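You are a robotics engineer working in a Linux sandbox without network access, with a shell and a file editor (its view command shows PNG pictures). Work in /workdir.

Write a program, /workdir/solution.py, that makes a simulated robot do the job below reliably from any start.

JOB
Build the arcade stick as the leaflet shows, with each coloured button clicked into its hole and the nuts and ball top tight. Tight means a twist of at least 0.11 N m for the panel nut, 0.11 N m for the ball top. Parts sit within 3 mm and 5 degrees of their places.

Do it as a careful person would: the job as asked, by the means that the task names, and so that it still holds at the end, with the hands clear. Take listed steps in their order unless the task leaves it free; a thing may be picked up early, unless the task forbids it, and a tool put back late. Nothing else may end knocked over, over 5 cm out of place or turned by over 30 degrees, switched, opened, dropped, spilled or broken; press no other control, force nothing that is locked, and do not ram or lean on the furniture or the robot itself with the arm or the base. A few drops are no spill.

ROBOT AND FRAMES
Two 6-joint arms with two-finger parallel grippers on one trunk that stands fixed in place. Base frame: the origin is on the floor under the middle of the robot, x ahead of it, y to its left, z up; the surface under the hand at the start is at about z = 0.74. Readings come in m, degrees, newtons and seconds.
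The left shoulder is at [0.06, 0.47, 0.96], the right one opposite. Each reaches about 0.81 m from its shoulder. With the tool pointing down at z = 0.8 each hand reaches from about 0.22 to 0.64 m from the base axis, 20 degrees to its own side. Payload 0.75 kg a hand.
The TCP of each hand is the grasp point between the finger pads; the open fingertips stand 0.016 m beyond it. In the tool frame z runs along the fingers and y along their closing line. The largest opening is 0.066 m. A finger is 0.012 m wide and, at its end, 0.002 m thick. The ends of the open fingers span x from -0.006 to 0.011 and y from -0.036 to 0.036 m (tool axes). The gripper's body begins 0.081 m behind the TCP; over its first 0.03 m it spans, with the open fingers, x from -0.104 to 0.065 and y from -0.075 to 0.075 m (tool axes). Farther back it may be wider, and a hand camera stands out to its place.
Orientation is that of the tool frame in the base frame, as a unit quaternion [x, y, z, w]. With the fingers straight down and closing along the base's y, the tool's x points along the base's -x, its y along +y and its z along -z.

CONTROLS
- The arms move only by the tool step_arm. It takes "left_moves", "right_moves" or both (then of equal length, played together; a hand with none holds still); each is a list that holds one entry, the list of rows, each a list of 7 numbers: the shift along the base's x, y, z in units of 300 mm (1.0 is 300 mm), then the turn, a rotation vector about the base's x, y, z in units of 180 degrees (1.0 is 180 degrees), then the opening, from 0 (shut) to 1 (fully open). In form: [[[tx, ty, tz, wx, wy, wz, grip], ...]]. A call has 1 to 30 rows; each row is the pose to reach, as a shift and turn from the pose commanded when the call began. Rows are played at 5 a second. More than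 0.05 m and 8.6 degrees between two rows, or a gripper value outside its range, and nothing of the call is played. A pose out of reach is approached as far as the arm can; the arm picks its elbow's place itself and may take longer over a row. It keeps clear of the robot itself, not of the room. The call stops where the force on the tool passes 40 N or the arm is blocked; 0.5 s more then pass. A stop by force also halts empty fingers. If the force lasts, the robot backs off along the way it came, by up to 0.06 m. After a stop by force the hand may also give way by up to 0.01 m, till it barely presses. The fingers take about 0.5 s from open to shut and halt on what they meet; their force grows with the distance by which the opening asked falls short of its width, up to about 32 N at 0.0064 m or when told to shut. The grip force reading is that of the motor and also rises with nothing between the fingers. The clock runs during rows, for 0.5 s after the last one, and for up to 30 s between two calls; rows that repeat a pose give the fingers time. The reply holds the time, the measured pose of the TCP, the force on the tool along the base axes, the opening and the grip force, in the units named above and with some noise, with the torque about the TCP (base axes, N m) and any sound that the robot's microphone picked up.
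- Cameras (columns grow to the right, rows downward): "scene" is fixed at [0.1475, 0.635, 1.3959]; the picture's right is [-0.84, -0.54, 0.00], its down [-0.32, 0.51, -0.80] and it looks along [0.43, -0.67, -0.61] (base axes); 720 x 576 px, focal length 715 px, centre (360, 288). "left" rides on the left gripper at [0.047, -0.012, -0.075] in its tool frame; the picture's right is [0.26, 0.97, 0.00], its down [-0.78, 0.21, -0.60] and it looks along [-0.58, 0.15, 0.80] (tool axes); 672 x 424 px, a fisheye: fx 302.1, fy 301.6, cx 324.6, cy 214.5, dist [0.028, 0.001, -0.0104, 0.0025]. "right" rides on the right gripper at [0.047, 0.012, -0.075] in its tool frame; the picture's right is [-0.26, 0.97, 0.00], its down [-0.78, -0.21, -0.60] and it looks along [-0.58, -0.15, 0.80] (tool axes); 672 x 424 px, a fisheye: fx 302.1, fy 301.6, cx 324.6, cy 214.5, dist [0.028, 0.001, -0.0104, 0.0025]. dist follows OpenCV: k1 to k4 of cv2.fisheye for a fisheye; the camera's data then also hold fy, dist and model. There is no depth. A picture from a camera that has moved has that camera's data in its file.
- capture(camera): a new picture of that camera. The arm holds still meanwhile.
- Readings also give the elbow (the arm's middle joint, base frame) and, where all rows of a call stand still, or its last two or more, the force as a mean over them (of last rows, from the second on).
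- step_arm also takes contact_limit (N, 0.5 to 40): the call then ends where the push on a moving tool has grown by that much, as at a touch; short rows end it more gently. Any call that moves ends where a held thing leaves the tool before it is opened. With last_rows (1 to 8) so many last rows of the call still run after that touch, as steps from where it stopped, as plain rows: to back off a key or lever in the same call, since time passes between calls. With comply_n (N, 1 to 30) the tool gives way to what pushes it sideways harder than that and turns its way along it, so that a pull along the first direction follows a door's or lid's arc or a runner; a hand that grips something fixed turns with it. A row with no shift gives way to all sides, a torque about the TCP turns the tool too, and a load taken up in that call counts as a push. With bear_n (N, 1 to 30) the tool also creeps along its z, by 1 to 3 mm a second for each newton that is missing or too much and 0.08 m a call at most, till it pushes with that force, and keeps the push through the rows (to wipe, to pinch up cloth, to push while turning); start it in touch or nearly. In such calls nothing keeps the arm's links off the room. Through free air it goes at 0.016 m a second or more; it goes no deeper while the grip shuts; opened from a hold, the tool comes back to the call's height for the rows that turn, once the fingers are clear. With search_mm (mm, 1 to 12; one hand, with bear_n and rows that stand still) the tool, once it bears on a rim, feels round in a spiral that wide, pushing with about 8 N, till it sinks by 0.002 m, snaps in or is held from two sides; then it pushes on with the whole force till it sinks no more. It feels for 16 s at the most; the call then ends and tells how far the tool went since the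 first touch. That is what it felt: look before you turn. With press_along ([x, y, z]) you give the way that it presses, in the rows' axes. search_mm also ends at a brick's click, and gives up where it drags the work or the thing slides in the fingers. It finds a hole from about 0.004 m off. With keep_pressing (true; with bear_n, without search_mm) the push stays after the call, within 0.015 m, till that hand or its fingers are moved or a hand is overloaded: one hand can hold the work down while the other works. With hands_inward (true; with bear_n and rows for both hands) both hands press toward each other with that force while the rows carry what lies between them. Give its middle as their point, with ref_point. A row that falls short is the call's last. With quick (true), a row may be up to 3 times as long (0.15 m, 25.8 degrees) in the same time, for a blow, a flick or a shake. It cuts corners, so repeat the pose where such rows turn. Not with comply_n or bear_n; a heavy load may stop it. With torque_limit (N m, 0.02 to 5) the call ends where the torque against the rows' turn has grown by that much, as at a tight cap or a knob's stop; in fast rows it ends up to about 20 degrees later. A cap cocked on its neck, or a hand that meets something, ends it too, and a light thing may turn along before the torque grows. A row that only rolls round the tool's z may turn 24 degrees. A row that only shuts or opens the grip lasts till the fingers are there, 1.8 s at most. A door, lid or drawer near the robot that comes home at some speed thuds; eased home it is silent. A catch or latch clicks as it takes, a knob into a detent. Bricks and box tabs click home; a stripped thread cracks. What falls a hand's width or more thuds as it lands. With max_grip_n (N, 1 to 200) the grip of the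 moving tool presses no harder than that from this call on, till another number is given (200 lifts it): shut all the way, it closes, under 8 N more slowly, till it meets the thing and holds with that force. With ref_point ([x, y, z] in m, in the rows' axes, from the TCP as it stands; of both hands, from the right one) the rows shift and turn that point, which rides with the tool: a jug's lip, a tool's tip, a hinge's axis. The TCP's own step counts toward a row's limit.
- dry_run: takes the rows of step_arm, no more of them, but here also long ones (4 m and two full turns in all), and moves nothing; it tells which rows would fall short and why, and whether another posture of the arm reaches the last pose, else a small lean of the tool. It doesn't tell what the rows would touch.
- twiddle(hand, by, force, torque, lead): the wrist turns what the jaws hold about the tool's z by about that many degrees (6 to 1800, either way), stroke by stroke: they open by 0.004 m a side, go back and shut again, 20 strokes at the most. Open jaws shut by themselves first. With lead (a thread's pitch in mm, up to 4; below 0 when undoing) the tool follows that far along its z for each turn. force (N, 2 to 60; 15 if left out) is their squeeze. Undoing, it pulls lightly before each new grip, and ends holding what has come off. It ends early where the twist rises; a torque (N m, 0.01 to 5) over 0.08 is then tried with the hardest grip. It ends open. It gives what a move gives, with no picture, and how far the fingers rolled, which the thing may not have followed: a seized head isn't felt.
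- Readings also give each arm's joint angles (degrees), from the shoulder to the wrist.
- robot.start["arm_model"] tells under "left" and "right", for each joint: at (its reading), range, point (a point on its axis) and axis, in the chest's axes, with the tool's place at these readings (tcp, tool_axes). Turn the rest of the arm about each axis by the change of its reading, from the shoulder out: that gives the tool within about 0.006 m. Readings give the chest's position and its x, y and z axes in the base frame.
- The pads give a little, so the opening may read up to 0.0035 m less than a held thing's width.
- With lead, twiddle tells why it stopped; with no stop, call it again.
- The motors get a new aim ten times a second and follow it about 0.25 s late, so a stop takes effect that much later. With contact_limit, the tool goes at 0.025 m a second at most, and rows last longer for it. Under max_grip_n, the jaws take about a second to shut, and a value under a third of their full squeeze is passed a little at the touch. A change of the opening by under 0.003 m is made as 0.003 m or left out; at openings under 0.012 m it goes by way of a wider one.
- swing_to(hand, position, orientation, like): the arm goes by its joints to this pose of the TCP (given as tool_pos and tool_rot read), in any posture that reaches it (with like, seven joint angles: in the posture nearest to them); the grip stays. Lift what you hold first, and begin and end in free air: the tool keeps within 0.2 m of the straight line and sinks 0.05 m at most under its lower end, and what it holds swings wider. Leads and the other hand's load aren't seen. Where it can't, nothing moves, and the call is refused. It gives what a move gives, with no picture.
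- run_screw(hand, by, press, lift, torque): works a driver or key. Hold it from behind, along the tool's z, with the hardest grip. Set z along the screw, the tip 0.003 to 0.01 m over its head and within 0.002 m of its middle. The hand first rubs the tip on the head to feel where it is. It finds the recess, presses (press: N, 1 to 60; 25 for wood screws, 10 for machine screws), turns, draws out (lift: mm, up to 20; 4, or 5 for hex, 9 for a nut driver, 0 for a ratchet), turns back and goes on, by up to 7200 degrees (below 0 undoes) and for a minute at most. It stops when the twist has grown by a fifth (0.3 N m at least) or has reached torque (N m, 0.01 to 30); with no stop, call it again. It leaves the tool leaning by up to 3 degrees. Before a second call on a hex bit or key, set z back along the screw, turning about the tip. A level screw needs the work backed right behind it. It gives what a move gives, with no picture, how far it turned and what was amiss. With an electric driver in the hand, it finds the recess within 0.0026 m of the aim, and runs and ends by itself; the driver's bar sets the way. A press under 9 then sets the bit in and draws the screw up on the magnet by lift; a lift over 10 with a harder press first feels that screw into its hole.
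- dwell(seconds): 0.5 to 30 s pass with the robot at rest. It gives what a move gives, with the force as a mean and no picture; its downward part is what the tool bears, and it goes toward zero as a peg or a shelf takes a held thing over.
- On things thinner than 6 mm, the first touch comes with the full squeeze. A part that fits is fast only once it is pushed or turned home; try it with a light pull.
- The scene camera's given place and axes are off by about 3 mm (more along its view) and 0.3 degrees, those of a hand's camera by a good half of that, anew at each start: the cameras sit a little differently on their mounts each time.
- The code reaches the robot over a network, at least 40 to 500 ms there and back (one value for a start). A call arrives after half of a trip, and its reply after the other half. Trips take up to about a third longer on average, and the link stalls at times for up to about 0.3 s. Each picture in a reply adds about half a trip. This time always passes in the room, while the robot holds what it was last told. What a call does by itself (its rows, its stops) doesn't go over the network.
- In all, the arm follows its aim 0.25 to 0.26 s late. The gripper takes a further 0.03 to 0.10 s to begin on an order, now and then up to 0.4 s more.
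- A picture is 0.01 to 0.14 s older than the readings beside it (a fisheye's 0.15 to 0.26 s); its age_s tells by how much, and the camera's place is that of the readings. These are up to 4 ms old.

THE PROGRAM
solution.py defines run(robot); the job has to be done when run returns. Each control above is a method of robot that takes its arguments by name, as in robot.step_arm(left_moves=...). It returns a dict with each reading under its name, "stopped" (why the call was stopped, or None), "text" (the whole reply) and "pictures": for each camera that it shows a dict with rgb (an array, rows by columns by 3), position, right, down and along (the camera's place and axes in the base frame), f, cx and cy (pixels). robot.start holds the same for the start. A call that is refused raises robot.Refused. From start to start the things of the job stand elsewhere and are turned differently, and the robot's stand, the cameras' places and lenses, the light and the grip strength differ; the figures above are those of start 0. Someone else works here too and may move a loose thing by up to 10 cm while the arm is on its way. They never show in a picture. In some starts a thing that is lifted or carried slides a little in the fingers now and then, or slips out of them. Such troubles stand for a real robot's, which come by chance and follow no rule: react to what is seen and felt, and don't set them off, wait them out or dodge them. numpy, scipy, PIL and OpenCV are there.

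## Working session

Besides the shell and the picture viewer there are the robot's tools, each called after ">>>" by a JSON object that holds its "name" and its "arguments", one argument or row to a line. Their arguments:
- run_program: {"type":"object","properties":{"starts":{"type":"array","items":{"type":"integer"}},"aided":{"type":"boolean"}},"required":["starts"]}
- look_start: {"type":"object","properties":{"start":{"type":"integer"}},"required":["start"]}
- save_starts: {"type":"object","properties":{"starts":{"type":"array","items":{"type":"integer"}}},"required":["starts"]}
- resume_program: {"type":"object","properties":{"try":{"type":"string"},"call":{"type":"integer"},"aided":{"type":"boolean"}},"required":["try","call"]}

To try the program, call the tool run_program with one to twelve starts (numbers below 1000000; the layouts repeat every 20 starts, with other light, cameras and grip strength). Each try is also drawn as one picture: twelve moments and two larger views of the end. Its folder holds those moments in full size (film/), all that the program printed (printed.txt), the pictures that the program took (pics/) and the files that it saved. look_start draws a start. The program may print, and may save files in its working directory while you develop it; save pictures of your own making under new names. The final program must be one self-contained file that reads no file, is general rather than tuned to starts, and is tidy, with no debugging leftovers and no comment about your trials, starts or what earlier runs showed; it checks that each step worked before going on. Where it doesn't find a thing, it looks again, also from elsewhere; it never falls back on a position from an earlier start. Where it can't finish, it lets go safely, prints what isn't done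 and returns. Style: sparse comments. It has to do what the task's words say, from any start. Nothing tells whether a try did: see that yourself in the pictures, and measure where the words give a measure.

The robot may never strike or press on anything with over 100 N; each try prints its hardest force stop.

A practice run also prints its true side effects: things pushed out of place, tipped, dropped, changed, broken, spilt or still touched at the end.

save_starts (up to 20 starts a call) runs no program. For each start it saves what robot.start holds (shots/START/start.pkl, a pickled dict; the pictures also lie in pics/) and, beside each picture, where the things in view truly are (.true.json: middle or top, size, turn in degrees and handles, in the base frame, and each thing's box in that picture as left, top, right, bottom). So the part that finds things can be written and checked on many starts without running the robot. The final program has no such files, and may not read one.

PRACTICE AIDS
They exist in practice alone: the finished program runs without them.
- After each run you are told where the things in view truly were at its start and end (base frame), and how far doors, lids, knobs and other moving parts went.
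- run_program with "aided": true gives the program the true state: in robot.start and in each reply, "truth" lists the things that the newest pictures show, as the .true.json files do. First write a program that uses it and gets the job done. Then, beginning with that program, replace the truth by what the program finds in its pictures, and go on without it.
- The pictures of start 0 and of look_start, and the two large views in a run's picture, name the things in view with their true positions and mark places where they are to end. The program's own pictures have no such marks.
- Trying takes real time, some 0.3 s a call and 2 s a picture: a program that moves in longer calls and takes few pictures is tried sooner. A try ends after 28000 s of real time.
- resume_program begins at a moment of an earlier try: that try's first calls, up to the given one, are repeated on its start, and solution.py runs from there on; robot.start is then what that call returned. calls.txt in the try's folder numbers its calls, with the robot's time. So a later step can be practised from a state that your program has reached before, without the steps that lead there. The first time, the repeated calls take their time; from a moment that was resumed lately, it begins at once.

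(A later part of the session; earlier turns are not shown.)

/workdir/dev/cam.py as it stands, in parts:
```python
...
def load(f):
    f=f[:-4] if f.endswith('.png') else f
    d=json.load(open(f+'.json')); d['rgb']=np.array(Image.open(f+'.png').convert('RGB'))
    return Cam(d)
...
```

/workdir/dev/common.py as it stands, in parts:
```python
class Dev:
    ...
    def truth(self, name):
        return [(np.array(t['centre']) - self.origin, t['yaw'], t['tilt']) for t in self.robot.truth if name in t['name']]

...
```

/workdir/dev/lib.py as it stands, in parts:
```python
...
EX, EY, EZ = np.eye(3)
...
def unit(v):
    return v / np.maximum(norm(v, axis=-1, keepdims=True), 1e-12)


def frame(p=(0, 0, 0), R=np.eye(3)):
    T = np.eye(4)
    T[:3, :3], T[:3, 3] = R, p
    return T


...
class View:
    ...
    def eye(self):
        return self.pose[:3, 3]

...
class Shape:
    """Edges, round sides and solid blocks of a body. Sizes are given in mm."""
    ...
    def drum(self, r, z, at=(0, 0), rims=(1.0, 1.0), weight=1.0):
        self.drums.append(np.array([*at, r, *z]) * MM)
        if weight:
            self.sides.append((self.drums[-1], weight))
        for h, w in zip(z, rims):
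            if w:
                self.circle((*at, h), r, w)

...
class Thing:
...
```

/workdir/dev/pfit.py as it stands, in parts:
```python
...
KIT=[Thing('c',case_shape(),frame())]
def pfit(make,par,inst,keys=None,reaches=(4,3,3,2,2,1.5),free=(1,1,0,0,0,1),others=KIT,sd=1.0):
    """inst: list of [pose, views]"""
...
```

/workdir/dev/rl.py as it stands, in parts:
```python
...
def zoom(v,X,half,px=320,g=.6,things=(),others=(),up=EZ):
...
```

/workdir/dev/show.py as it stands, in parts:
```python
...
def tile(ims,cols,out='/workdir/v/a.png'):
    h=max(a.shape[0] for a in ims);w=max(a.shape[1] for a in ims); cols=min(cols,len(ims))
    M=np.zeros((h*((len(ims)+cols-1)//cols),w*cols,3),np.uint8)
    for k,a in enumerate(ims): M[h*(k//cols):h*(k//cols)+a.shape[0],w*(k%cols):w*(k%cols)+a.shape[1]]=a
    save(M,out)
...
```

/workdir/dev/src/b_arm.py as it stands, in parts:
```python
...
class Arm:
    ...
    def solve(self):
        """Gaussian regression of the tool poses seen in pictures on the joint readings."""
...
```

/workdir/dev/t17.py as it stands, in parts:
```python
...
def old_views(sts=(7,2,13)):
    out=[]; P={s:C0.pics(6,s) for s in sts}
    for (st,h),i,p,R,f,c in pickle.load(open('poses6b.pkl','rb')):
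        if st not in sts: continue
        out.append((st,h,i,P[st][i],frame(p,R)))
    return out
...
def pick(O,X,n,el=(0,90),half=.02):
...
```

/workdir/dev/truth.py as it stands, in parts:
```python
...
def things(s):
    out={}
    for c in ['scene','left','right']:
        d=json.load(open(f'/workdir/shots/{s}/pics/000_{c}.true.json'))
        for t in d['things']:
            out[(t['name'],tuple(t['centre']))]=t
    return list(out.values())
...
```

```bash
cd /workdir/dev; cat src/b_arm.py src/c_kit.py
```

```text
FINGER = np.array([(16, -3, 6.9, 0, 2.1), (-15, -14.5, 14, 3, 15.5), (-30, -20, 21, 4.6, 21),
                   (-42, -27, 31, 5, 24), (-58, -25, 28, 5, 25), (-78, -22, 24, 5, 25)]) * MM
MOUNT = frame((0.047, 0.012, -0.075), rot(EZ * 14.85 * DEG) @ rot(EY * -36.63 * DEG) @ rot(EZ * 90 * DEG))
LIMITS = np.array([(-100, 150), (-90, 67.5), (24, 165), (-150, 150), (12, 121), (-171, 171)]) * DEG
OPEN = 0.066


def finger_corners(width, side):
    return np.array([[(x, side * (y + width / 2), z) for x in (x0, x1) for y in (y0, y1)] for z, x0, x1, y0, y1 in FINGER])


def finger_shape(width):
    shape, w = Shape(1.5), width / MM / 2
    for s in (1, -1):
        shape.line((3.8, s * w, 16), (-1.6, s * w, 16), 2.0)
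        shape.line((7.2, s * (w + 2.9), 14.1), (13.1, s * (w + 15.5), -15))
        shape.line((-3.5, s * (w + 0.15), 14.2), (-19.5, s * (w + 4.6), -30))
    return shape


def tool_turn(way, lean, roll=0.0):
    """Tool axes for fingers that lean from straight down toward the heading; with no roll the camera is under them."""
    return rot(EZ * way) @ rot(EY * (np.pi - lean)) @ rot(EZ * roll)


class Arm:
    """One arm: its kinematics, what pictures have taught about its errors, and moves that allow for its friction."""

    PRIOR = np.r_[np.array([1.0, 1.0, 1.0, 2.5, 2.5, 2.5]) * DEG, [4 * MM] * 3, [0.4 * DEG] * 2, [1 * MM] * 3, [0.2 * DEG] * 3,
                  [0.025] * 4, [0.2 * DEG] * 3]
    LOCAL = spread(0.6, 0.15)
    STIFF = np.array([200.0, 200.0, 200.0, 30.0, 30.0, 30.0])

    def __init__(self, robot, name, origin):
        self.robot, self.name, self.origin = robot, name, origin
        self.side = 1 if name == 'right' else -1
        self.signs = np.array([self.side, 1, 1, self.side, 1, self.side])
        model = robot.start['arm_model'][name]
        shoulder, elbow, wrist = (np.array(model['point'][k]) for k in (1, 3, 5))
        self.shoulder = shoulder + np.round(robot.start['chest position'], 3) - origin
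        self.links = norm(elbow - shoulder), norm(wrist - elbow), norm(model['tcp'] - wrist)
        out = level(self.side * model['at'][0] * DEG)
        self.crook = np.arctan2((elbow - shoulder) @ out, (elbow - shoulder)[2]) - model['at'][1] * DEG
        mirror = np.diag([1.0, self.side, 1, 1])
        self.mount = mirror @ MOUNT @ np.diag([self.side, 1.0, 1, 1])
        self.offsets, self.seen = np.zeros(6), []
        self.solve()
        self.sag = np.array([0, -1.3, -0.5, 0, 0, 0]) * DEG
        self.band = np.array([0.1, 0.88, 0.35, 0.05, 0.1, 0.1]) * DEG
        self.way = np.zeros(6)
        self.opening, self.held, self.grasp = OPEN, None, None
        self.read(robot.start)
        self.aim = self.forward(self.q)[0]

    def forward(self, q):
        """Tool pose, Jacobian and joint places."""
        yaw = rot(EZ * q[0])
        fore = yaw @ rot(EY * (q[1] + q[2]))
        elbow = self.shoulder + self.links[0] * yaw @ (np.sin(q[1] + self.crook), 0, np.cos(q[1] + self.crook))
        wrist = elbow + self.links[1] * fore[:, 2]
        hand = fore @ rot(EZ * q[3]) @ rot(EY * q[4])
        tcp = wrist + self.links[2] * hand[:, 2]
        axes = np.array([EZ, yaw[:, 1], yaw[:, 1], fore[:, 2], hand[:, 1], hand[:, 2]])
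        places = np.array([self.shoulder, self.shoulder, elbow, wrist, wrist, wrist])
        return frame(tcp, hand @ rot(EZ * q[5])), np.vstack([np.cross(axes, tcp - places).T, axes.T]), places

    def inverse(self, T):
        a, b, c = self.links
        w = T[:3, 3] - c * T[:3, 2] - self.shoulder
        d = min(norm(w), a + b - 1e-5)
        upper = angle(w, EZ) - np.arccos(np.clip((a * a + d * d - b * b) / (2 * a * d), -1, 1))
        fore = upper + np.pi - np.arccos(np.clip((a * a + b * b - d * d) / (2 * a * b), -1, 1))
        R = (rot(EZ * heading(w)) @ rot(EY * fore)).T @ T[:3, :3]
        return np.array([heading(w), upper - self.crook, fore - upper + self.crook, np.arctan2(R[1, 2], R[0, 2]),
                         np.arccos(np.clip(R[2, 2], -1, 1)), np.arctan2(R[2, 1], -R[2, 0])])

    def room(self, T):
        """How far the joints stay from their limits at this pose, in radians."""
        q = self.inverse(T) - self.offsets
        return np.minimum(q - LIMITS[:, 0], LIMITS[:, 1] - q).min()

    def basis(self, q):
        """The modelled pose, and how each of the arm's unknown errors would move it."""
        T, J, places = self.forward(q + self.offsets)
        R, tcp, wrist = T[:3, :3], T[:3, 3], places[3]
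        tips = [np.r_[np.cross(e, tcp - self.shoulder), e] for e in (EX, EY)]
        lever = [-np.cross(J[3:, j], x - places[j])[2] for j, x in ((1, wrist), (2, tcp), (3, tcp), (4, tcp))]
        hand = (tcp + wrist) / 2 + 0.01 * R[:, 0]
        slack = [np.tanh(-np.cross(J[3:, j], hand - wrist)[2] / 0.01) for j in (3, 4, 5)]
        return T, np.c_[J, np.eye(6)[:, :3], np.transpose(tips), np.kron(np.eye(2), R), J[:, 1:5] * lever, J[:, 3:] * slack]

    def nearness(self, q):
        return np.array([np.exp(-0.5 * (norm(q - s[0]) / 0.3) ** 2) for s in self.seen])

    def solve(self):
        """Gaussian regression of the tool poses seen in pictures on the joint readings."""
        n = len(self.seen)
        self.theta, self.alpha = np.zeros(len(self.PRIOR)), np.zeros((n, 6))
        for _ in range(2 if n else 0):
            poses, F = zip(*[self.basis(q) for q, _, _ in self.seen])
            self.F = np.vstack(F)
            mean = np.r_[-self.offsets, self.theta[6:] * 0]
            y = np.concatenate([gap(s[1], T) for s, T in zip(self.seen, poses)]) - self.F @ mean
            K = (self.F * self.PRIOR ** 2) @ self.F.T + np.kron([self.nearness(s[0]) for s in self.seen], self.LOCAL)
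            for i, s in enumerate(self.seen):
                K[6 * i:6 * i + 6, 6 * i:6 * i + 6] += s[2] + spread(0.15, 0.03) * min(n - i, 6)
            self.gain = np.linalg.inv(K)
            self.alpha = (self.gain @ y).reshape(n, 6)
            self.theta = mean + self.PRIOR ** 2 * (self.F.T @ self.alpha.ravel())
            self.offsets = self.offsets + self.theta[:6]
            self.theta[:6] = 0

    def learn(self, pose, cov):
        self.seen = [s for s in self.seen if norm(s[0] - self.q) > 0.03 or np.trace(s[2]) < 0.3 * np.trace(cov)]
        self.seen.append((self.q.copy(), pose, cov))
        if len(self.seen) > 60:
            self.seen.pop(int(np.argmax([self.nearness(s[0]).sum() for s in self.seen[:-12]])))
        self.solve()

    def error(self, q):
        T, F = self.basis(q)
        return T, F @ self.theta + self.LOCAL @ (self.nearness(q) @ self.alpha)

    def doubt(self):
        F = self.basis(self.q)[1]
        cov = (F * self.PRIOR ** 2) @ F.T + self.LOCAL
        if self.seen:
            k = (F * self.PRIOR ** 2) @ self.F.T + np.kron(self.nearness(self.q), self.LOCAL)
            cov = cov - k @ self.gain @ k.T
        return cov + spread(0.4, 0.1)

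    @property
    def pose(self):
        return moved(*self.error(self.q))

    @property
    def at(self):
        return self.pose[:3, 3]

    def joints(self, T):
        """The readings at which the tool truly stands at T."""
        q = self.inverse(T) - self.offsets
        for _ in range(2):
            q = self.inverse(moved(T, -self.error(q)[1])) - self.offsets
        return q

    def read(self, reply):
        self.reply = reply
        name = self.name
        q = np.delete(reply[name + '_joint angles'], 2) * self.signs * DEG
        told = frame(reply[name + '_tool_pos'] - self.origin, Rotation.from_quat(reply[name + '_tool_rot']).as_matrix())
        T, J, _ = self.forward(q)
        weight = np.linalg.inv(spread(0.05, 0.05))
        self.q = q + np.linalg.solve(J.T @ weight @ J + np.eye(6) / (0.035 * DEG) ** 2, J.T @ weight @ gap(told, T))
        self.width = reply[name + '_gripper_width']
        self.force = np.array(reply.get(name + '_mean force', reply[name + '_wrist_force']))
        if self.held:
            self.held.pose = self.pose @ self.grasp

    def send(self, aims, **options):
        """Plays (joint aim, opening) rows, adding rows where a step is too long. False if the call was stopped."""
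        rows, last, opening = [], self.aim, self.opening
        for q, width in aims:
            T = self.forward(q)[0]
            d = gap(T, last)
            n = int(max(norm(d[:3]) / 0.047, norm(d[3:]) / (8.3 * DEG))) + 1
            rows += [(moved(last, d * k / n), width) for k in range(1, n + 1)]
            last = T
        while rows:
            part, rows = rows[:30], rows[30:]
            moves = [[float(x) for x in (*(gap(T, self.aim) / np.repeat([0.3, np.pi], 3)), np.clip(w / OPEN, 0, 1))] for T, w in part]
            reply = self.robot.step_arm(**{self.name + '_moves': [moves]}, **options)
            self.aim, self.opening = part[-1]
            self.read(reply)
            if reply['stopped'] or 'out of reach' in reply['text']:
                self.aim = self.forward(self.q)[0]
                return False
        return True

    def rows(self, path, width=None, start=None):
        """Aims that lead the joints along the path, each pushed to the edge of its friction band."""
        aims, last = [], self.q if start is None else start
        if start is None:
            self.way = np.zeros(6)
        for q in path:
            self.way = np.clip(self.way + (q - last) / (0.03 * DEG), -1, 1)
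            aims.append((q + self.sag + self.band * self.way, self.opening if width is None else width))
            last = q
        return aims

    def follow(self, path, width=None, free=True, **options):
        """Follows a joint path and comes to rest in the middle of the friction bands."""
        aims = self.rows(list(path) + [path[-1]] * 2, width)
        done = self.send(aims + [(path[-1] + self.sag, aims[-1][1])], **options)
        if done and free:
            miss = np.clip(path[-1] - self.q, -0.5 * DEG, 0.5 * DEG)
            self.sag += 0.3 * miss
            self.band = np.maximum(self.band + 0.3 * miss * self.way, 0)
        return done

    def line(self, T, speed, start=None):
        start = self.pose if start is None else start
        d = gap(T, start)
        n = int(max(norm(d[:3]) / speed / 0.2, norm(d[3:]) / (6 * DEG))) + 1
        ease = [k / n for k in range(1, n)] + ([1 - 0.3 / n] if n > 1 else []) + [1]
        return [self.joints(moved(start, d * s)) for s in ease]

    def move(self, T, speed=0.1, width=None, free=True, **options):
        return self.follow(self.line(T, speed), width, free, **options)

    def settle(self, T, within=0.4 * MM, tries=5):
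        for _ in range(tries):
            d = gap(T, self.pose)
            if norm(d[:3] * (1, 1, 0.5)) < within and norm(d[3:]) < 0.35 * DEG:
                return True
            self.follow([self.joints(T)])
        return False

    def swing(self, T, width=None):
        """Goes by the joints; for free air."""
        q = self.joints(T)
        d = q - self.q
        n = int(max(np.abs(d * (2.5, 2.5, 1.5, 1, 1, 1)).max() / (7 * DEG), 1)) + 1
        return self.follow([self.q + d * (0.5 * s + 0.25 - 0.25 * np.cos(np.pi * s)) for s in np.arange(1, n + 1) / n], width)

    def jaws(self, width, force=None, rows=2):
        options = {'max_grip_n': force} if force else {}
        self.send([(self.inverse(self.aim), width)] * rows, **options)

    def take_over(self, T):
        """An absolute move, after which the commanded pose is known exactly."""
        self.read(self.robot.swing_to(hand=self.name, position=(T[:3, 3] + self.origin).tolist(),
                                      orientation=Rotation.from_matrix(T[:3, :3]).as_quat().tolist()))
        self.aim = T

    def picture(self):
        return self.robot.capture(camera=self.name)['pictures'][self.name]

    def view(self):
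        view = View(self.picture(), self.pose @ self.mount)
        view.tool, view.width = self.pose, self.width
        mask = np.zeros(view.free.shape, np.uint8)
        for side in (1, -1):
            corners = apply(view.tool, finger_corners(self.width, side))
            for V in np.concatenate([corners[:-1], corners[1:]], 1):
                between = V[:, None, None] + (V[:, None] - V[:, None, None]) * np.linspace(0, 1, 4)[:, None]
                cv2.fillConvexPoly(mask, cv2.convexHull(np.round(view.project(between.reshape(-1, 3))).astype(np.int32)), 1)
        view.free &= cv2.dilate(mask, np.ones((7, 7), np.uint8)) == 0
        return view

    def find_mount(self, shots):
        """Fits the camera's place on the hand to the fingertips in (picture, opening) shots."""
        views = [View(picture, self.mount) for picture, _ in shots]
        sets = [finger_shape(width).edges(EZ) for _, width in shots]
        pivot, cov = self.mount[:3, 3], spread(2.0, 0.15)
        starts, step = guesses(views, sets, pivot, cov, 4)
        fit = max((Fit(views, sets, pivot, cov, d, (6, 4, 3, 2, 2)) for d in starts), key=lambda f: f.merit)
        if fit.share > 0.4:
            self.mount = inv(moved(np.eye(4), fit.d, pivot)) @ self.mount
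        return fit


TABLE, MAT, RIM = 0.740, 0.750, 0.797
STUDS = [(x, y) for y in (-104, 104) for x in (-64, 64)]
HOLES = [(u, v - 38 * near) for near in (0, 1) for u, v in ((-14, 20), (20, 32), (56, 32), (92, 26))]
COLOURS = ['blue', 'red', 'yellow', 'white', 'white', 'yellow', 'blue', 'red']
TRAY_HOLES = [(x, y) for y in (-182, -236, -290) for x in (-41, 11, 63) if (x, y) != (-41, -290)]
POCKET = (2.5, 70)


def case_shape():
    s = Shape(4.0)
    x, y, wall, top, floor = 79.3, 119.4, 3.8, 797, 755.6
    s.outline((-x, x), (-y, y), top, 14)
    s.outline((-x, x), (-y, y), 750, 14, 0.4)
    quarter = [(x - wall, 93.2), (53.2, 93.2), (53.2, y - wall)]
    inner = [(a * p[0], b * p[1]) for a, b in ((1, 1), (-1, 1), (-1, -1), (1, -1)) for p in quarter[::a * b]]
    s.loop(inner, top)
    s.loop(inner, floor, 0.5)
    for a in (1, -1):
        s.solid((a * x, a * (x - wall)), (14 - y, y - 14), (750, top))
        s.solid((14 - x, x - 14), (a * y, a * (y - wall)), (750, top))
        s.solid((POCKET[0] + a * 23, POCKET[0] + a * 25.5), (POCKET[1] - 25.5, POCKET[1] + 25.5), (floor, 770.5))
        s.solid((POCKET[0] - 25.5, POCKET[0] + 25.5), (POCKET[1] + a * 23, POCKET[1] + a * 25.5), (floor, 770.5))
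        for b in (1, -1):
            s.solid((a * 53.2, a * (x - wall)), (b * 93.2, b * (y - wall)), (750, top))
            s.drum(14, (750, top), (a * (x - 14), b * (y - 14)), (0, 0), 0)
    s.solid((wall - x, x - wall), (wall - y, y - wall), (750, floor))
    for half, z, weight in ((25.5, 770.5, 0.6), (23, 770.5, 0.6), (25.5, floor, 0.6), (23, floor, 0.6)):
        s.outline((POCKET[0] - half, POCKET[0] + half), (POCKET[1] - half, POCKET[1] + half), z, 0, weight)
    for at in STUDS:
        s.drum(3, (top, 807), at, (0, 0), 0.5)
    return s


def bench_shape():
    s = Shape(7.0)
    s.outline((-204.5, 94), (-330.2, 329.2), 750)
    s.solid((-204.5, 94), (-330.2, 329.2), (740, 750))
    s.outline((-63, 85.3), (-313.7, -160.7), 753, 0, 0.7)
    s.solid((-63, 85.3), (-313.7, -160.7), (750, 753))
    return s


def panel_shape():
    s = Shape(4.0)
    s.outline((-118, 118), (-78, 78), 3, 13.5)
    s.outline((-118, 118), (-78, 78), 0, 13.5, 0.4)
    s.solid((-118, 118), (-65, 65), (0, 3))
    s.solid((-105, 105), (-78, 78), (0, 3))
    for at in HOLES:
        s.circle((*at, 3), 14.9)
    s.circle((-70, 2, 3), 10.8)
    for x, y in STUDS:
        s.circle((y, x, 3), 3.4)
        s.drum(13.5, (0, 3), (y, x), (0, 0), 0)
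    return s
```

```bash
cd /workdir/dev; cat harness.py common.py rl.py pfit.py t18.py truth.py
```

```text
import pickle as _pickle, sys as _sys, time as _time
LOG = []
_out = open('out.txt', 'w')
np.set_printoptions(precision=2, suppress=True, linewidth=220)
def say(*a):
    print(len(Spy.calls), *a, file=_out); _out.flush()
def keep(tag, **kw):
    kw = {k: (dict(rgb=v.rgb, pose=v.pose.copy(), focal=v.focal, centre=v.centre, dist=v.dist, free=np.packbits(v.free), tool=getattr(v, 'tool', None), width=getattr(v, 'width', None)) if isinstance(v, View) else copy.deepcopy(v)) for k, v in kw.items()}
    _pickle.dump((tag, len(Spy.calls), kw), _log); _log.flush()
_log = open('log.pkl', 'wb')
def mmdeg(d): return np.r_[d[:3] * 1e3, d[3:] / DEG]
class Spy:
    calls = []
    def __init__(s, robot): s.robot = robot; s.start = robot.start; s.Refused = robot.Refused; s.truth = robot.start.get('truth'); s.clock = 0
    def __getattr__(s, name):
        def call(**kw):
            r = getattr(s.robot, name)(**kw); Spy.calls.append(name)
            if r.get('truth'): s.truth = r['truth']
            s.clock = r.get('clock', s.clock)
            extra = [l for l in r['text'].split('\n') if l.split(':')[0] not in r and 'joints allow' not in l]
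            if name != 'capture' and (extra or r['stopped']): say('   >>', name, r['stopped'], extra)
            keep('call', name=name, kw=kw, reply={k: v for k, v in r.items() if k != 'pictures'})
            return r
        return call


class Dev:
    def __init__(self, robot):
        self.robot = robot = Spy(robot)
        b = [t for t in robot.start['truth'] if t['name'] == 'top panel'][0]['centre']
        self.origin = np.array([b[0] + 0.035, b[1] - 0.238, 0])
        self.left, self.right = Arm(robot, 'left', self.origin), Arm(robot, 'right', self.origin)
        self.case, self.bench = Thing('case', case_shape(), frame()), Thing('bench', bench_shape(), frame())
        self.panel = Thing('panel', panel_shape(), frame((-0.035, 0.238, 0.7638)))
        self.marks, self.others = [self.case, self.bench, self.panel], []
        for a in (self.left, self.right):
            a.take_over(self.home(a))

    def home(self, a):
        return frame(a.shoulder + (0.30, 0.05 * a.side, 0.02), tool_turn(0.2 * a.side, 0))

    def truth(self, name):
        return [(np.array(t['centre']) - self.origin, t['yaw'], t['tilt']) for t in self.robot.truth if name in t['name']]

    def outward(self, a, p, least=0, roll=0, twist=0):
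        way = heading(np.array(p) - a.shoulder) + twist * DEG
        for lean in range(least, 62, 2):
            T = frame(p, tool_turn(way, lean * DEG, roll * DEG))
            if a.room(T) > 0 and a.room(shifted(T, 0.03 * EZ)) > 0: return T
        raise Trouble('reach')

    def look(self, a, tag='look', learn=True):
        t = _time.time()
        v = a.view(); pivot = v.tool[:3, 3]
        f = align([v], self.marks, a.doubt(), self.others + ([a.held] if a.held else []), pivot)
        if f:
            ok = f.share > 0.3 and f.matched > 30
            if ok and learn: a.learn(inv(moved(np.eye(4), f.unbiased, pivot)) @ v.tool, np.linalg.inv(f.info * 0.4 + np.linalg.inv(spread(30, 10))))
            say(tag, a.name, 'at', a.at * 1e3, 'innov', mmdeg(-f.d), 'n %d m %d share %.2f' % (f.count, f.matched, f.share), 'sd', np.sqrt(np.diag(f.cov))[:3] * 1e3, 't %.2f' % (_time.time() - t), '' if ok else 'BAD')
        v.tool = a.pose; v.pose = v.tool @ a.mount
        keep(tag, view=v, hand=a.name, q=a.q, truth=self.robot.truth, origin=self.origin)
        return v

    def calibrate(self, a):
        s = a.side
        a.swing(self.outward(a, (-0.10, -0.16 * s, 0.90), 10))
        shots = []
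        for w in (0.06, 0.025):
            a.jaws(w); shots.append((a.picture(), a.width))
        f = a.find_mount(shots); say('mount', a.name, mmdeg(f.d), f.share)
        a.jaws(0.05)
        for p, least, roll in (((0.0, -0.07 * s, 0.91), 10, 0), ((-0.05, -0.05 * s, 0.88), 25, 150 * s), ((0.04, -0.14 * s, 0.89), 0, -70 * s), ((0.06, -0.02 * s, 0.87), 35, 0), ((-0.06, -0.12 * s, 0.87), 0, 60 * s)):
            try: a.swing(self.outward(a, p, least, roll))
            except Trouble: say('skip', p); continue
            self.look(a)
        say('offsets', a.offsets / DEG, 'sag', a.sag / DEG, 'band', a.band / DEG)

    def go(self, a, T, tag=''):
        a.move(T); errs = [mmdeg(gap(a.pose, T))[:3]]
        for k in range(4):
            if a.settle(T, tries=1): break
            errs.append(mmdeg(gap(a.pose, T))[:3])
        say('go', tag, *errs, mmdeg(gap(a.pose, T))[3:])
from lib import *
import pickle,glob
from show import tile,gam,save
np.set_printoptions(precision=2,suppress=True,linewidth=220)
def rdir(run,st='*'): return sorted(glob.glob(f'/workdir/runs/{run:03d}_start{st}'))[0]
def log(run,st='*'):
    with open(rdir(run,st)+'/log.pkl','rb') as f:
        while True:
            try: yield pickle.load(f)
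            except (EOFError,pickle.UnpicklingError): return
def mkview(d):
    v=View(dict(rgb=d['rgb'],f=d['focal'][0],fy=d['focal'][1],cx=d['centre'][0],cy=d['centre'][1],dist=d['dist'],model='fisheye' if d['dist'] is not None else None),d['pose'])
    v.free=np.unpackbits(d['free'])[:v.free.size].reshape(v.free.shape).astype(bool); v.tool=d['tool']; v.width=d['width']; return v
def entries(run,st='*',tag=None): return [(t,n,kw) for t,n,kw in log(run,st) if t!='call' and (tag is None or t==tag)]
def mmdeg(d): return np.r_[d[:3]*1e3,d[3:]/DEG]
def zoom(v,X,half,px=320,g=.6,things=(),others=(),up=EZ):
    X=np.array(X,float); d=unit(X-v.eye); ex=unit(np.cross(d,up)); ey=np.cross(d,ex); s=2*half/px; o=X-ex*half-ey*half
    G=o+np.arange(px)[None,:,None]*ex*s+np.arange(px)[:,None,None]*ey*s
    a=gam(cv2.remap(v.rgb,v.project(G).astype(np.float32),None,cv2.INTER_CUBIC),g)
    if things:
        P=seen_edges(v,things,others)[0]; r=P-v.eye; Q=v.eye+r*(((X-v.eye)@d)/(r@d))[:,None]-o
        for u in np.c_[Q@ex,Q@ey]/s:
            if np.abs(u).max()<3000: cv2.circle(a,tuple(np.round(u*16).astype(int)),18,(255,0,255),-1,cv2.LINE_AA,4)
    return a
def overlay(v,things=(),others=(),scale=1,g=.7,mask=False):
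    a=cv2.resize(gam(v.rgb,g),None,fx=scale,fy=scale,interpolation=cv2.INTER_CUBIC)
    if mask:
        m=cv2.resize(v.free.astype(np.uint8),a.shape[1::-1]); a[cv2.morphologyEx(m,cv2.MORPH_GRADIENT,np.ones((2,2),np.uint8))>0]=(0,255,0)
    if things:
        for u in v.project(seen_edges(v,things,others)[0]): cv2.circle(a,tuple(np.round(((u+.5)*scale-.5)*16).astype(int)),14,(255,0,255),-1,cv2.LINE_AA,4)
    return a
def label(a,s): cv2.putText(a,str(s),(3,14),0,0.5,(255,0,255),1); return a
class Fake:
    def __init__(s,st): s.start=pickle.load(open(f'/workdir/shots/{st%20}/start.pkl','rb'))
from t17 import *
import truth
ORG={7:[.45,-.01,0],2:[.5,-.01,0],13:[.55,-.01,0]}
KIT=[Thing('c',case_shape(),frame())]
def pfit(make,par,inst,keys=None,reaches=(4,3,3,2,2,1.5),free=(1,1,0,0,0,1),others=KIT,sd=1.0):
    """inst: list of [pose, views]"""
    keys=keys or list(par); nk=len(keys); p0=dict(par); shift={}
    for reach in reaches:
        S=[make(par)]+[make({**par,k:par[k]+1e-3}) for k in keys]
        N=nk+6*len(inst); H=np.diag(np.r_[[1/sd**2]*nk,np.tile(np.where(free,1e3,1e12),len(inst))]); b=np.r_[[(p0[k]-par[k])/sd**2 for k in keys],np.zeros(N-nk)]; t=np.zeros(3); back=[]
        for i,(T,views) in enumerate(inst):
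            for v in views:
                eye=apply(inv(T),v.eye); P,Tg,W=S[0].edges(eye); Pw=apply(T,P)
                ok=v.shows(v.project(Pw))&~S[0].hides(P,eye)
                for o in others: ok&=~o.shape.hides(Pw,v.eye,1e-3)
                if ok.sum()<10: continue
                uv,n=v.normals(Pw[ok],Tg[ok]@T[:3,:3].T); off,w=v.find_edges(uv,n,reach); w=w*W[ok]/(1+(off/(.4*reach))**2)**2
                Jp=np.einsum('ij,ijk->ik',n,v.flow(Pw[ok],T[:3,3])); K=np.zeros((ok.sum(),N)); K[:,nk+6*i:nk+6*i+6]=Jp
                for k in range(nk):
                    Q=S[k+1].edges(eye)[0]
                    if len(Q)==len(P): K[:,k]=(Jp[:,:3]*((Q-P)[ok]@T[:3,:3].T)).sum(1)/1e-3
                Jc=-Jp[:,:3]; s0=shift.setdefault(id(v),np.zeros(3)); A=np.linalg.inv((Jc.T*w)@Jc+np.eye(3)/.0005**2); B=(Jc.T*w)@K; a=(Jc.T*w)@off-s0/.0005**2
                H+=(K.T*w)@K-B.T@A@B; b+=(K.T*w)@off-B.T@A@a; back.append((v,A,B,a)); t+=[(w*off**2).sum(),w.sum(),W[ok].sum()]
        d=np.linalg.solve(H,b); par={**par,**{k:par[k]+x for k,x in zip(keys,d)}}
        for i in range(len(inst)): inst[i][0]=moved(inst[i][0],d[nk+6*i:nk+6*i+6])
        for v,A,B,a in back: s=A@(a-B@d); v.pose=shifted(v.pose,s); shift[id(v)]+=s
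    C=np.sqrt(np.diag(np.linalg.inv(H)))
    print('rms %.2f share %.2f'%(np.sqrt(t[0]/t[1]),t[1]/t[2]),' '.join(f'{k}={par[k]:.2f}({c:.2f})' for k,c in zip(keys,C)))
    return par
def instances(name,n,h,el=(0,90),extra=True,upright=True,most=99):
    out=[]
    for st in(7,2,13):
        O=old_views([st])
        for t in [t for t in truth.things(st) if name in t['name'] and t['tilt']<2][:most]:
            X=np.array(t['centre'])-ORG[st]; out.append([frame(X-[0,0,h/2e3],rot(EZ*t['yaw']*DEG)),pick(O,X,n,el,.01)]); out[-1][0][2,3]=round(out[-1][0][2,3],3)
    return out
def prealign(shape,inst,cov):
    for it in inst:
        f=align(it[1],[Thing('x',shape,it[0])],cov,KIT)
        if f: it[0]=moved(it[0],f.d); print(mmdeg(f.d),round(f.share,2),end=' | ')
    print()
from pfit import *
def joy(p):
    s=Shape(2.5)
    s.box((-p['px'],p['px']),(-p['py'],p['py']),(p['pz']-p['pt'],p['pz']))
    s.box((-p['b'],p['b']),(-p['b'],p['b']),(p['yh'],p['pz']-p['pt']))
    s.box((-p['y'],p['y']),(-p['y'],p['y']),(0,p['yh']))
    s.drum(p['cr'],(p['pz'],p['cz']),rims=(.5,1)); s.drum(p['sr'],(p['cz'],p['sz']),rims=(0,.5)); s.drum(p['tr'],(p['sz'],p['tz']),rims=(0,.5))
    return s
par=dict(px=27,py=35,pz=37,pt=1.6,b=21.5,y=22,yh=3,cr=7.5,cz=40,sr=4.5,sz=79,tr=3,tz=88)
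inst=instances('joy',12,88); print([t['size'] for t in truth.things(7) if 'joy' in t['name']],[i[0][:3,3] for i in inst])
inst[1][1]+=[mkview(kw['view']) for t,n,kw in entries(9) if n in(240,251,261,275,288,297,110)]
prealign(joy(par),inst,spread((3,3,0),(0,0,3)))
par=pfit(joy,par,inst,reaches=(6,5,4,3,3,2,2,1.5),sd=2)
print([np.r_[i[0][:3,3]*1e3,heading(i[0][:3,0])/DEG] for i in inst])
tile([zoom(v,T[:3,3]+[0,0,.04],.06,330,things=[Thing('j',joy(par),T)]) for T,V in inst for v in V[:12:3]],4)
import json,pickle,sys
def things(s):
    out={}
    for c in ['scene','left','right']:
        d=json.load(open(f'/workdir/shots/{s}/pics/000_{c}.true.json'))
        for t in d['things']:
            out[(t['name'],tuple(t['centre']))]=t
    return list(out.values())
if __name__=='__main__':
  for s in range(20):
    T=things(s)
    st=pickle.load(open(f'/workdir/shots/{s}/start.pkl','rb'))
    print('==',s,len(T),'L',st['left_tool_pos'],'R',st['right_tool_pos'],'chest',st['chest position'], 'sh',st['arm_model']['left']['point'][1],'cam',st['pictures']['scene']['position'])
    for t in T:
        if t['name'] in('top panel','encoder board','joystick unit','dust washer') or t['tilt']>3 or 'ball' in t['name'] or 'sleeve' in t['name']:
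            print('   ',t['name'],t['centre'],t['yaw'],t['tilt'],t['foot_top_z'])
  print(set(k for s in range(20) for t in things(s) for k in t))
  print(set((t['name'],tuple(t['size'])) for s in range(20) for t in things(s)))
```

```bash
cd /workdir/dev; cat t16.py t17.py show.py e6.py; ls /workdir /workdir/runs; python3 - <<'E'
import truth
for t in truth.things(7): print(t)
E
```

```text
from rl import *
E=entries(9); V={n:mkview(kw['view']) for t,n,kw in E}
def ortho(v,x,y,z,s=0.15e-3,g=.6):
    from cam import grid
    w,h=int((y[1]-y[0])*1e-3/s),int((x[1]-x[0])*1e-3/s)
    G=np.array([x[1],y[1],z])*1e-3+np.arange(w)[None,:,None]*[0,-s,0]+np.arange(h)[:,None,None]*[-s,0,0]
    return grid(gam(cv2.remap(v.rgb,v.project(G).astype(np.float32),None,cv2.INTER_CUBIC),g),y[1]*1e-3,x[1]*1e-3,-s,0.005,2)
if __name__=='__main__':
    ims=[label(ortho(V[n],(-177,-123),(40,140),761.6),n) for n in(102,113,124,137)]
    ims+=[label(zoom(V[n],(-.194,-.04,.785),.06,330),n) for n in(240,251,261,275)]
    tile(ims[:4],2); a=np.array(__import__('PIL.Image').Image.open('/workdir/v/a.png'))
    b=np.hstack(ims[4:]); save(np.vstack([a[:,:1320],b]))
from rl import *
import cam as C0
def old_views(sts=(7,2,13)):
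    out=[]; P={s:C0.pics(6,s) for s in sts}
    for (st,h),i,p,R,f,c in pickle.load(open('poses6b.pkl','rb')):
        if st not in sts: continue
        out.append((st,h,i,P[st][i],frame(p,R)))
    return out
def mk(o):
    st,h,i,pic,T=o; a=Arm(Fake(st),h,np.zeros(3)); a.picture=lambda:pic; a.width=pic['reading'][h+'_gripper_width']; v=a.view(); v.pose=T; v.maps={}; return v
def pick(O,X,n,el=(0,90),half=.02):
    X=np.array(X); res=[]
    for o in sorted(O,key=lambda o:norm(o[4][:3,3]-X)):
        d=o[4][:3,3]-X; e=np.degrees(np.arcsin(d[2]/norm(d)))
        if not el[0]<=e<=el[1] or angle(-d,o[4][:3,2])>1.0: continue
        v=mk(o)
        if v.shows(v.project(X+half*np.array([[0,0,0],[1,1,0],[-1,1,0],[1,-1,0],[-1,-1,0]]))).all(): res.append(v)
        if len(res)==n: break
    return res
if __name__=='__main__':
    ims=[]
    for st,org in((7,[.45,-.01,0]),(2,[.5,-.01,0]),(13,[.55,-.01,0])):
        O=old_views([st]); T=O[0][3]['truth']; import truth
        X=[np.array(t['centre'])-org for t in truth.things(st) if 'joy' in t['name']][0]
        ims+=[label(zoom(v,X,.06,330),st) for v in pick(O,X,4,(10,55),.015)]
    E=entries(9); ims+=[label(zoom(mkview(kw['view']),(-.194,-.04,.785),.06,330),n) for t,n,kw in E if n in(288,297,110,97)]
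    tile(ims,4)
import sys
from cam import *
from PIL import ImageDraw
def show(run,ids,cols=3,scale=1,crop=None,g=1.0,out='/workdir/v/a.png'):
    P=pics(run); ims=[]
    if ids is None: ids=list(P)
    for i in ids:
        a=P[i]['rgb']
        if crop: a=a[crop[1]:crop[3],crop[0]:crop[2]]
        a=cv2.resize(gam(a,g),None,fx=scale,fy=scale,interpolation=cv2.INTER_CUBIC); cv2.putText(a,str(i),(3,16),0,0.55,(255,0,255),2); ims.append(a)
    tile(ims,cols,out)
def tile(ims,cols,out='/workdir/v/a.png'):
    h=max(a.shape[0] for a in ims);w=max(a.shape[1] for a in ims); cols=min(cols,len(ims))
    M=np.zeros((h*((len(ims)+cols-1)//cols),w*cols,3),np.uint8)
    for k,a in enumerate(ims): M[h*(k//cols):h*(k//cols)+a.shape[0],w*(k%cols):w*(k%cols)+a.shape[1]]=a
    save(M,out)
if __name__=='__main__':
    kw=dict(a.split('=') for a in sys.argv[2:]); kw={k:eval(v) for k,v in kw.items()}
    ids=kw.pop('ids',None)
    if isinstance(ids,str): ids=[i for i,p in pics(int(sys.argv[1])).items() if p['cam']==ids]
    show(int(sys.argv[1]),ids,**kw)


def run(robot):
    d = Dev(robot)
    for a in (d.left, d.right):
        d.calibrate(a)
        s = a.side
        joy = d.truth('joystick')
        spots = [((-0.064, -0.104 * s, 0.835), 0, 0), ((0.064, -0.104 * s, 0.835), 0, 0), ((0.02, -0.02 * s, 0.835), 0, 0), ((-0.03, -0.02, 0.83), 0, 160 * s), ((-0.03, -0.06, 0.83), 0, 0)]
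        spots += [((-0.13, 0.09, 0.81), 10, 0), ((-0.14, 0.09, 0.815), 20, 160 * s), ((-0.14, 0.09, 0.81), 0, 90), ((-0.14, 0.09, 0.81), 0, -90)] if s < 0 else []
        if s > 0: spots += [((-0.18, -0.04, 0.87), l, r) for l, r in ((0, 0), (20, 0), (0, 70), (0, -70), (0, 150), (25, 160))]
        for p, least, roll in spots:
            try: T = d.outward(a, p, least, roll)
            except Trouble: continue
            a.move(shifted(a.pose, (0.9 - a.at[2]) * EZ)); a.swing(shifted(T, (0.9 - p[2]) * EZ))
            d.go(a, T); d.look(a); d.go(a, T); d.look(a)
        say('sag', a.sag / DEG, 'band', a.band / DEG)
        a.move(shifted(a.pose, 0.06 * EZ))
        if s < 0: a.swing(d.home(a))
    a = d.right
    for lean in (0, 35):
        T = d.outward(a, (-0.11, -0.09, 0.785), lean)
        a.swing(shifted(T, 0.1 * EZ), 0.0); d.go(a, T)
        for k in range(16):
            G = shifted(T, -(0.01 + 0.004 * k) * EZ)
            q = a.joints(G); aim = q + a.sag + a.band * np.sign(q - a.joints(shifted(G, 0.004 * EZ)))
            a.send([(aim, 0.0)] * 3)
            say('press', k, mmdeg(gap(a.pose, T)), 'F', a.force, 'e', (aim - a.q) / DEG, 'tau', a.forward(a.q)[1].T @ np.r_[a.force, a.reply['right_ft_torque']])
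            if norm(a.force) > 25: break
        a.follow([a.q]); a.move(shifted(T, 0.1 * EZ), free=False)
/workdir:
__pycache__
dev
pics
runs
shots
solution.py
start0
v

/workdir/runs:
002_start0
003_start7
004_start0
005_start7
006_start13
006_start2
006_start7
007_start2
008_start2
009_start2
{'name': 'encoder board', 'centre': [0.3, 0.08, 0.766], 'size': [0.09, 0.04, 0.012], 'yaw': -90.0, 'tilt': 0, 'foot_top_z': [0.76, 0.772], 'box': [572, 9, 638, 80]}
{'name': 'joystick unit', 'centre': [0.259, -0.077, 0.794], 'size': [0.054, 0.07, 0.088], 'yaw': -45.0, 'tilt': 0, 'foot_top_z': [0.75, 0.838], 'box': [490, -34, 586, 66]}
{'name': 'top panel', 'centre': [0.415, 0.228, 0.765], 'size': [0.236, 0.156, 0.003], 'yaw': 0.0, 'tilt': 0, 'foot_top_z': [0.764, 0.767], 'box': [586, 13, 673, 169]}
{'name': 'shaft sleeve', 'centre': [0.38, -0.149, 0.768], 'size': [0.013, 0.013, 0.036], 'yaw': 173.0, 'tilt': 0, 'foot_top_z': [0.75, 0.785], 'box': [478, 104, 501, 125]}
{'name': 'dust washer', 'centre': [0.283, -0.175, 0.761], 'size': [0.037, 0.037, 0.002], 'yaw': -90.0, 'tilt': 0, 'foot_top_z': [0.76, 0.762], 'box': [445, 21, 482, 59]}
{'name': 'panel nut', 'centre': [0.347, -0.156, 0.756], 'size': [0.022, 0.022, 0.013], 'yaw': -90.0, 'tilt': 0, 'foot_top_z': [0.75, 0.763], 'box': [469, 77, 490, 99]}
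{'name': 'panel nut', 'centre': [0.498, -0.347, 0.752], 'size': [0.022, 0.022, 0.013], 'yaw': 23.0, 'tilt': 39, 'foot_top_z': [0.737, 0.766], 'box': [348, 206, 364, 221]}
{'name': 'panel nut', 'centre': [0.333, -0.106, 0.756], 'size': [0.022, 0.022, 0.013], 'yaw': -118.0, 'tilt': 0, 'foot_top_z': [0.75, 0.763], 'box': [501, 62, 523, 85]}
{'name': 'panel nut', 'centre': [0.316, -0.31, 0.756], 'size': [0.022, 0.022, 0.013], 'yaw': -53.0, 'tilt': 0, 'foot_top_z': [0.75, 0.763], 'box': [346, 77, 367, 98]}
{'name': 'blue arcade button', 'centre': [0.377, -0.353, 0.757], 'size': [0.033, 0.033, 0.03], 'yaw': -4.0, 'tilt': 10, 'foot_top_z': [0.738, 0.775], 'box': [318, 129, 345, 159]}
{'name': 'red arcade button', 'centre': [0.409, -0.246, 0.765], 'size': [0.033, 0.033, 0.03], 'yaw': -90.0, 'tilt': 0, 'foot_top_z': [0.75, 0.78], 'box': [407, 137, 417, 163]}
{'name': 'yellow arcade button', 'centre': [0.461, -0.246, 0.765], 'size': [0.033, 0.033, 0.03], 'yaw': -90.0, 'tilt': 0, 'foot_top_z': [0.75, 0.78], 'box': [412, 170, 432, 196]}
{'name': 'white arcade button', 'centre': [0.513, -0.246, 0.765], 'size': [0.033, 0.033, 0.03], 'yaw': -90.0, 'tilt': 0, 'foot_top_z': [0.75, 0.78], 'box': [415, 200, 438, 224]}
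{'name': 'white arcade button', 'centre': [0.409, -0.192, 0.765], 'size': [0.033, 0.033, 0.03], 'yaw': -90.0, 'tilt': 0, 'foot_top_z': [0.75, 0.78], 'box': [447, 126, 474, 142]}
{'name': 'yellow arcade button', 'centre': [0.461, -0.192, 0.765], 'size': [0.033, 0.033, 0.03], 'yaw': -90.0, 'tilt': 0, 'foot_top_z': [0.75, 0.78]}
{'name': 'blue arcade button', 'centre': [0.315, -0.24, 0.765], 'size': [0.033, 0.033, 0.03], 'yaw': -125.0, 'tilt': 0, 'foot_top_z': [0.75, 0.78], 'box': [401, 61, 435, 93]}
```

View /workdir/start0/pics/000_scene.png

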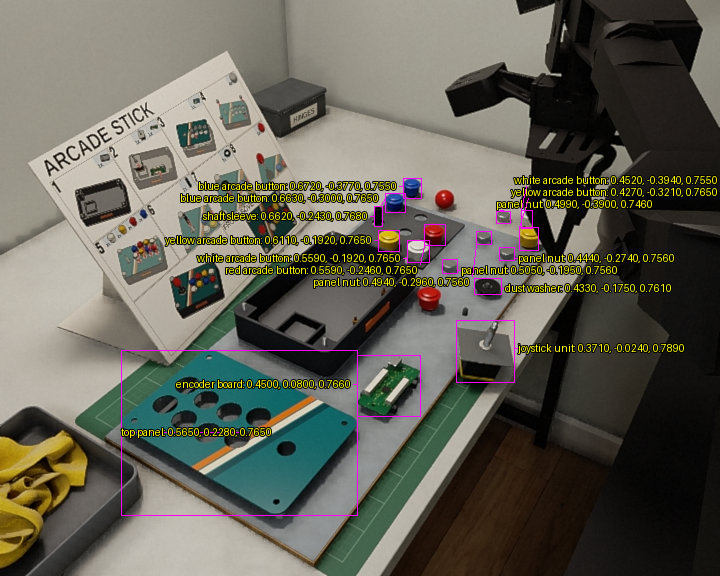

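```bash
cd /workdir/dev; cat > t19.py <<'E'
from pfit import *
from t16 import V
def posts(p):
    s=Shape(1.0)
    for y in (p['y0'],p['y1']):
        s.drum(p['r'],(755.6,p['h']),(p['x'],y),rims=(.5,1)); s.drum(p['pr'],(p['h'],p['ph']),(p['x'],y),rims=(0,1))
    return s
par=dict(x=-55,y0=-3,y1=-80,r=4,h=765,pr=1.5,ph=772)
vs=[V[n] for n in (68,74,83,89,206,212,220,226) if n in V]
print(list(V))
O=old_views([7,2,13]); vs+=pick(O,(-.055,-.003,.765),8,(25,70),.005)+pick(O,(-.055,-.08,.765),8,(25,70),.005)
T=Thing('p',posts(par),frame())
tile([zoom(v,(-.055,y,.765),.014,220,things=[T],others=KIT) for y in(-.003,-.08) for v in vs[::2]],6)
E
python3 t19.py
```

```text
[10, 13, 16, 18, 20, 28, 33, 39, 45, 53, 59, 68, 74, 83, 89, 97, 102, 110, 113, 119, 124, 133, 137, 147, 149, 152, 154, 156, 164, 169, 177, 183, 191, 197, 206, 212, 220, 226, 234, 240, 246, 251, 255, 261, 269, 275, 283, 288, 293, 297]
```

View /workdir/v/a.png

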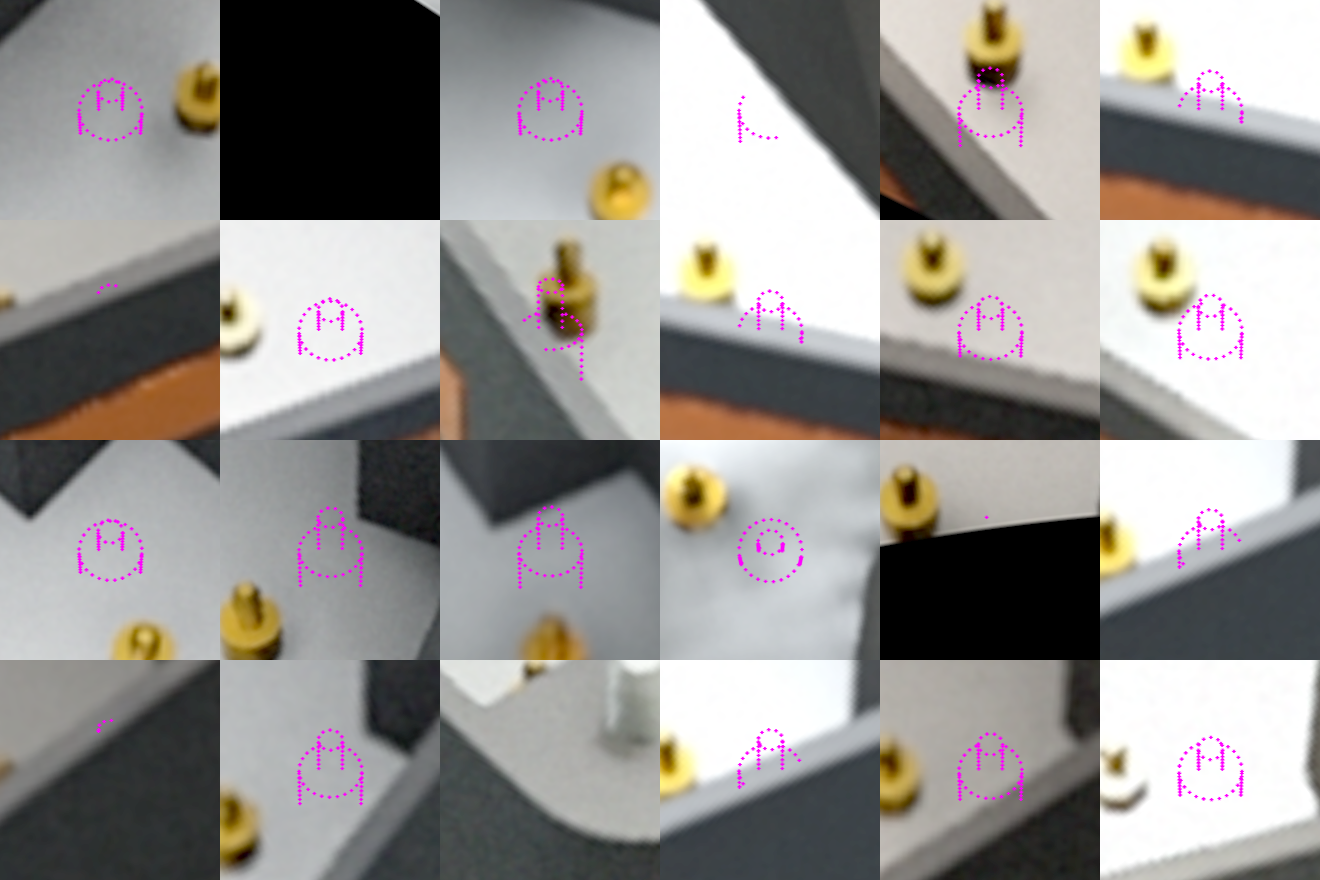

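```bash
cd /workdir/dev; cat > t20.py <<'E'
from pfit import *
from t16 import V
def posts(p):
    s=Shape(1.0)
    for y in (p['y0'],p['y1']):
        s.drum(p['r'],(755.6,p['h']),(p['x'],y),rims=(.5,1)); s.drum(p['pr'],(p['h'],p['ph']),(p['x'],y),rims=(0,1))
    return s
vs=[V[n] for n in (68,74,83,89,206,212,220,226) if n in V]
O=old_views([7,2,13]); vs+=pick(O,(-.055,-.003,.765),8,(25,70),.005)+pick(O,(-.055,-.08,.765),8,(25,70),.005)
def tri(obs,X,half=.014,px=220):
    A=np.zeros((3,3));b=np.zeros(3)
    for k,(u,w) in obs.items():
        v=vs[::2][k]; X=np.array(X); d=unit(X-v.eye); ex=unit(np.cross(d,EZ)); ey=np.cross(d,ex); s=2*half/px
        r=unit(X-ex*half-ey*half+u*s*ex+w*s*ey-v.eye); M=np.eye(3)-np.outer(r,r); A+=M;b+=M@v.eye
    return np.linalg.solve(A,b)*1e3
p0=tri({0:(203,90),2:(180,190),4:(114,40),5:(46,52),8:(128,62),9:(46,52),10:(53,47),11:(65,56)},(-.055,-.003,.765)); 
p1=tri({0:(144,210),1:(30,180),3:(36,54),4:(29,60),10:(8,100)},(-.055,-.08,.765)); print(p0,p1)
par=dict(x=p0[0],y0=p0[1],y1=p1[1],r=3.7,h=p0[2],pr=1.4,ph=p0[2]+7)
inst=[[frame(),vs]]
par=pfit(posts,par,inst,free=(0,0,0,0,0,0),reaches=(4,3,3,2,2,2,1.5))
T=Thing('p',posts(par),frame())
tile([zoom(v,(par['x']/1e3,y/1e3,.765),.011,180,things=[T],others=KIT) for y in(par['y0'],par['y1']) for v in vs[::2]],8)
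E
python3 t20.py
```

```text
[-48.16   7.28 763.57] [-48.21 -68.97 764.  ]
rms 0.32 share 0.29 x=-47.83(0.13) y0=7.46(0.14) y1=-68.73(0.14) r=3.73(0.03) h=762.99(0.27) pr=1.54(0.05) ph=770.83(0.33)
```

View /workdir/v/a.png

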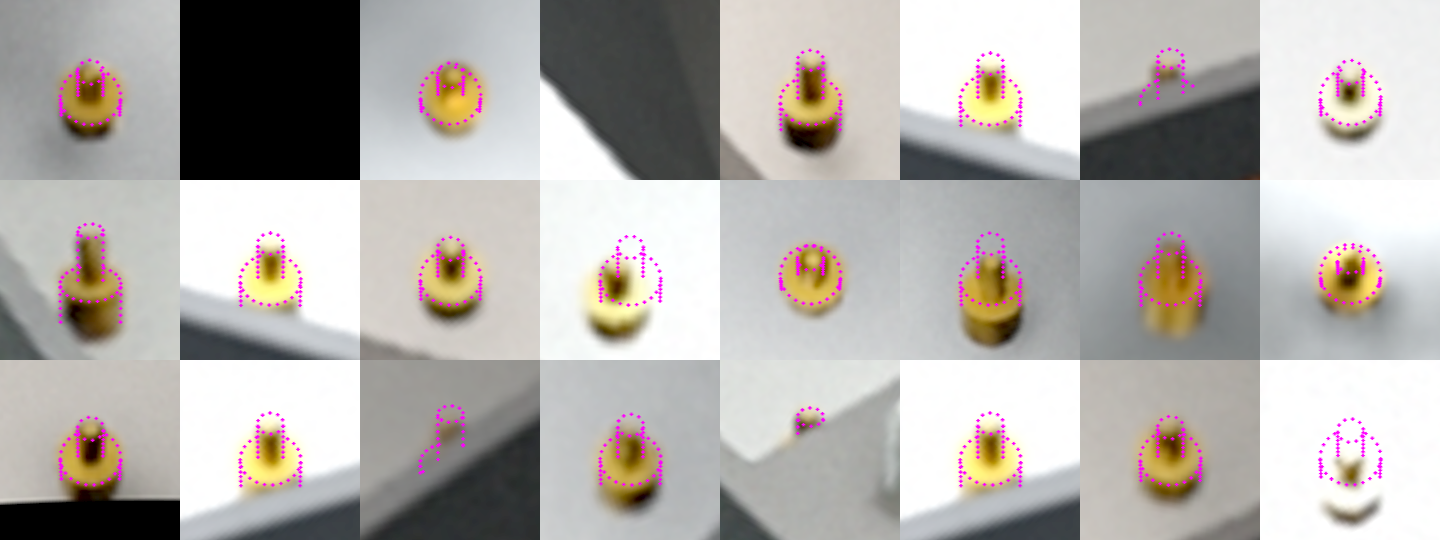

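```bash
cd /workdir/dev; python3 -c "
import json
d=json.load(open('/workdir/shots/0/pics/000_scene.true.json')); print({k:(v if k!='things' else len(v)) for k,v in d.items()})"
cat > t21.py <<'E'
from pfit import *
from t16 import V
O=old_views([7,2,13])
ims=[]
for name,h,half in(('board',12,.055),):
    vs=[V[n] for n in (97,102,110,113,119,124,133,137)]+pick(O,(-.15,.09,.765),4,(10,50),.02)
    ims+=[zoom(v,(-.15,.09,.762),half,360,g=.7) for v in vs]
tile(ims,4)
E
python3 t21.py
```

```text
{'time_s': 0.0, 'things': 16}
```

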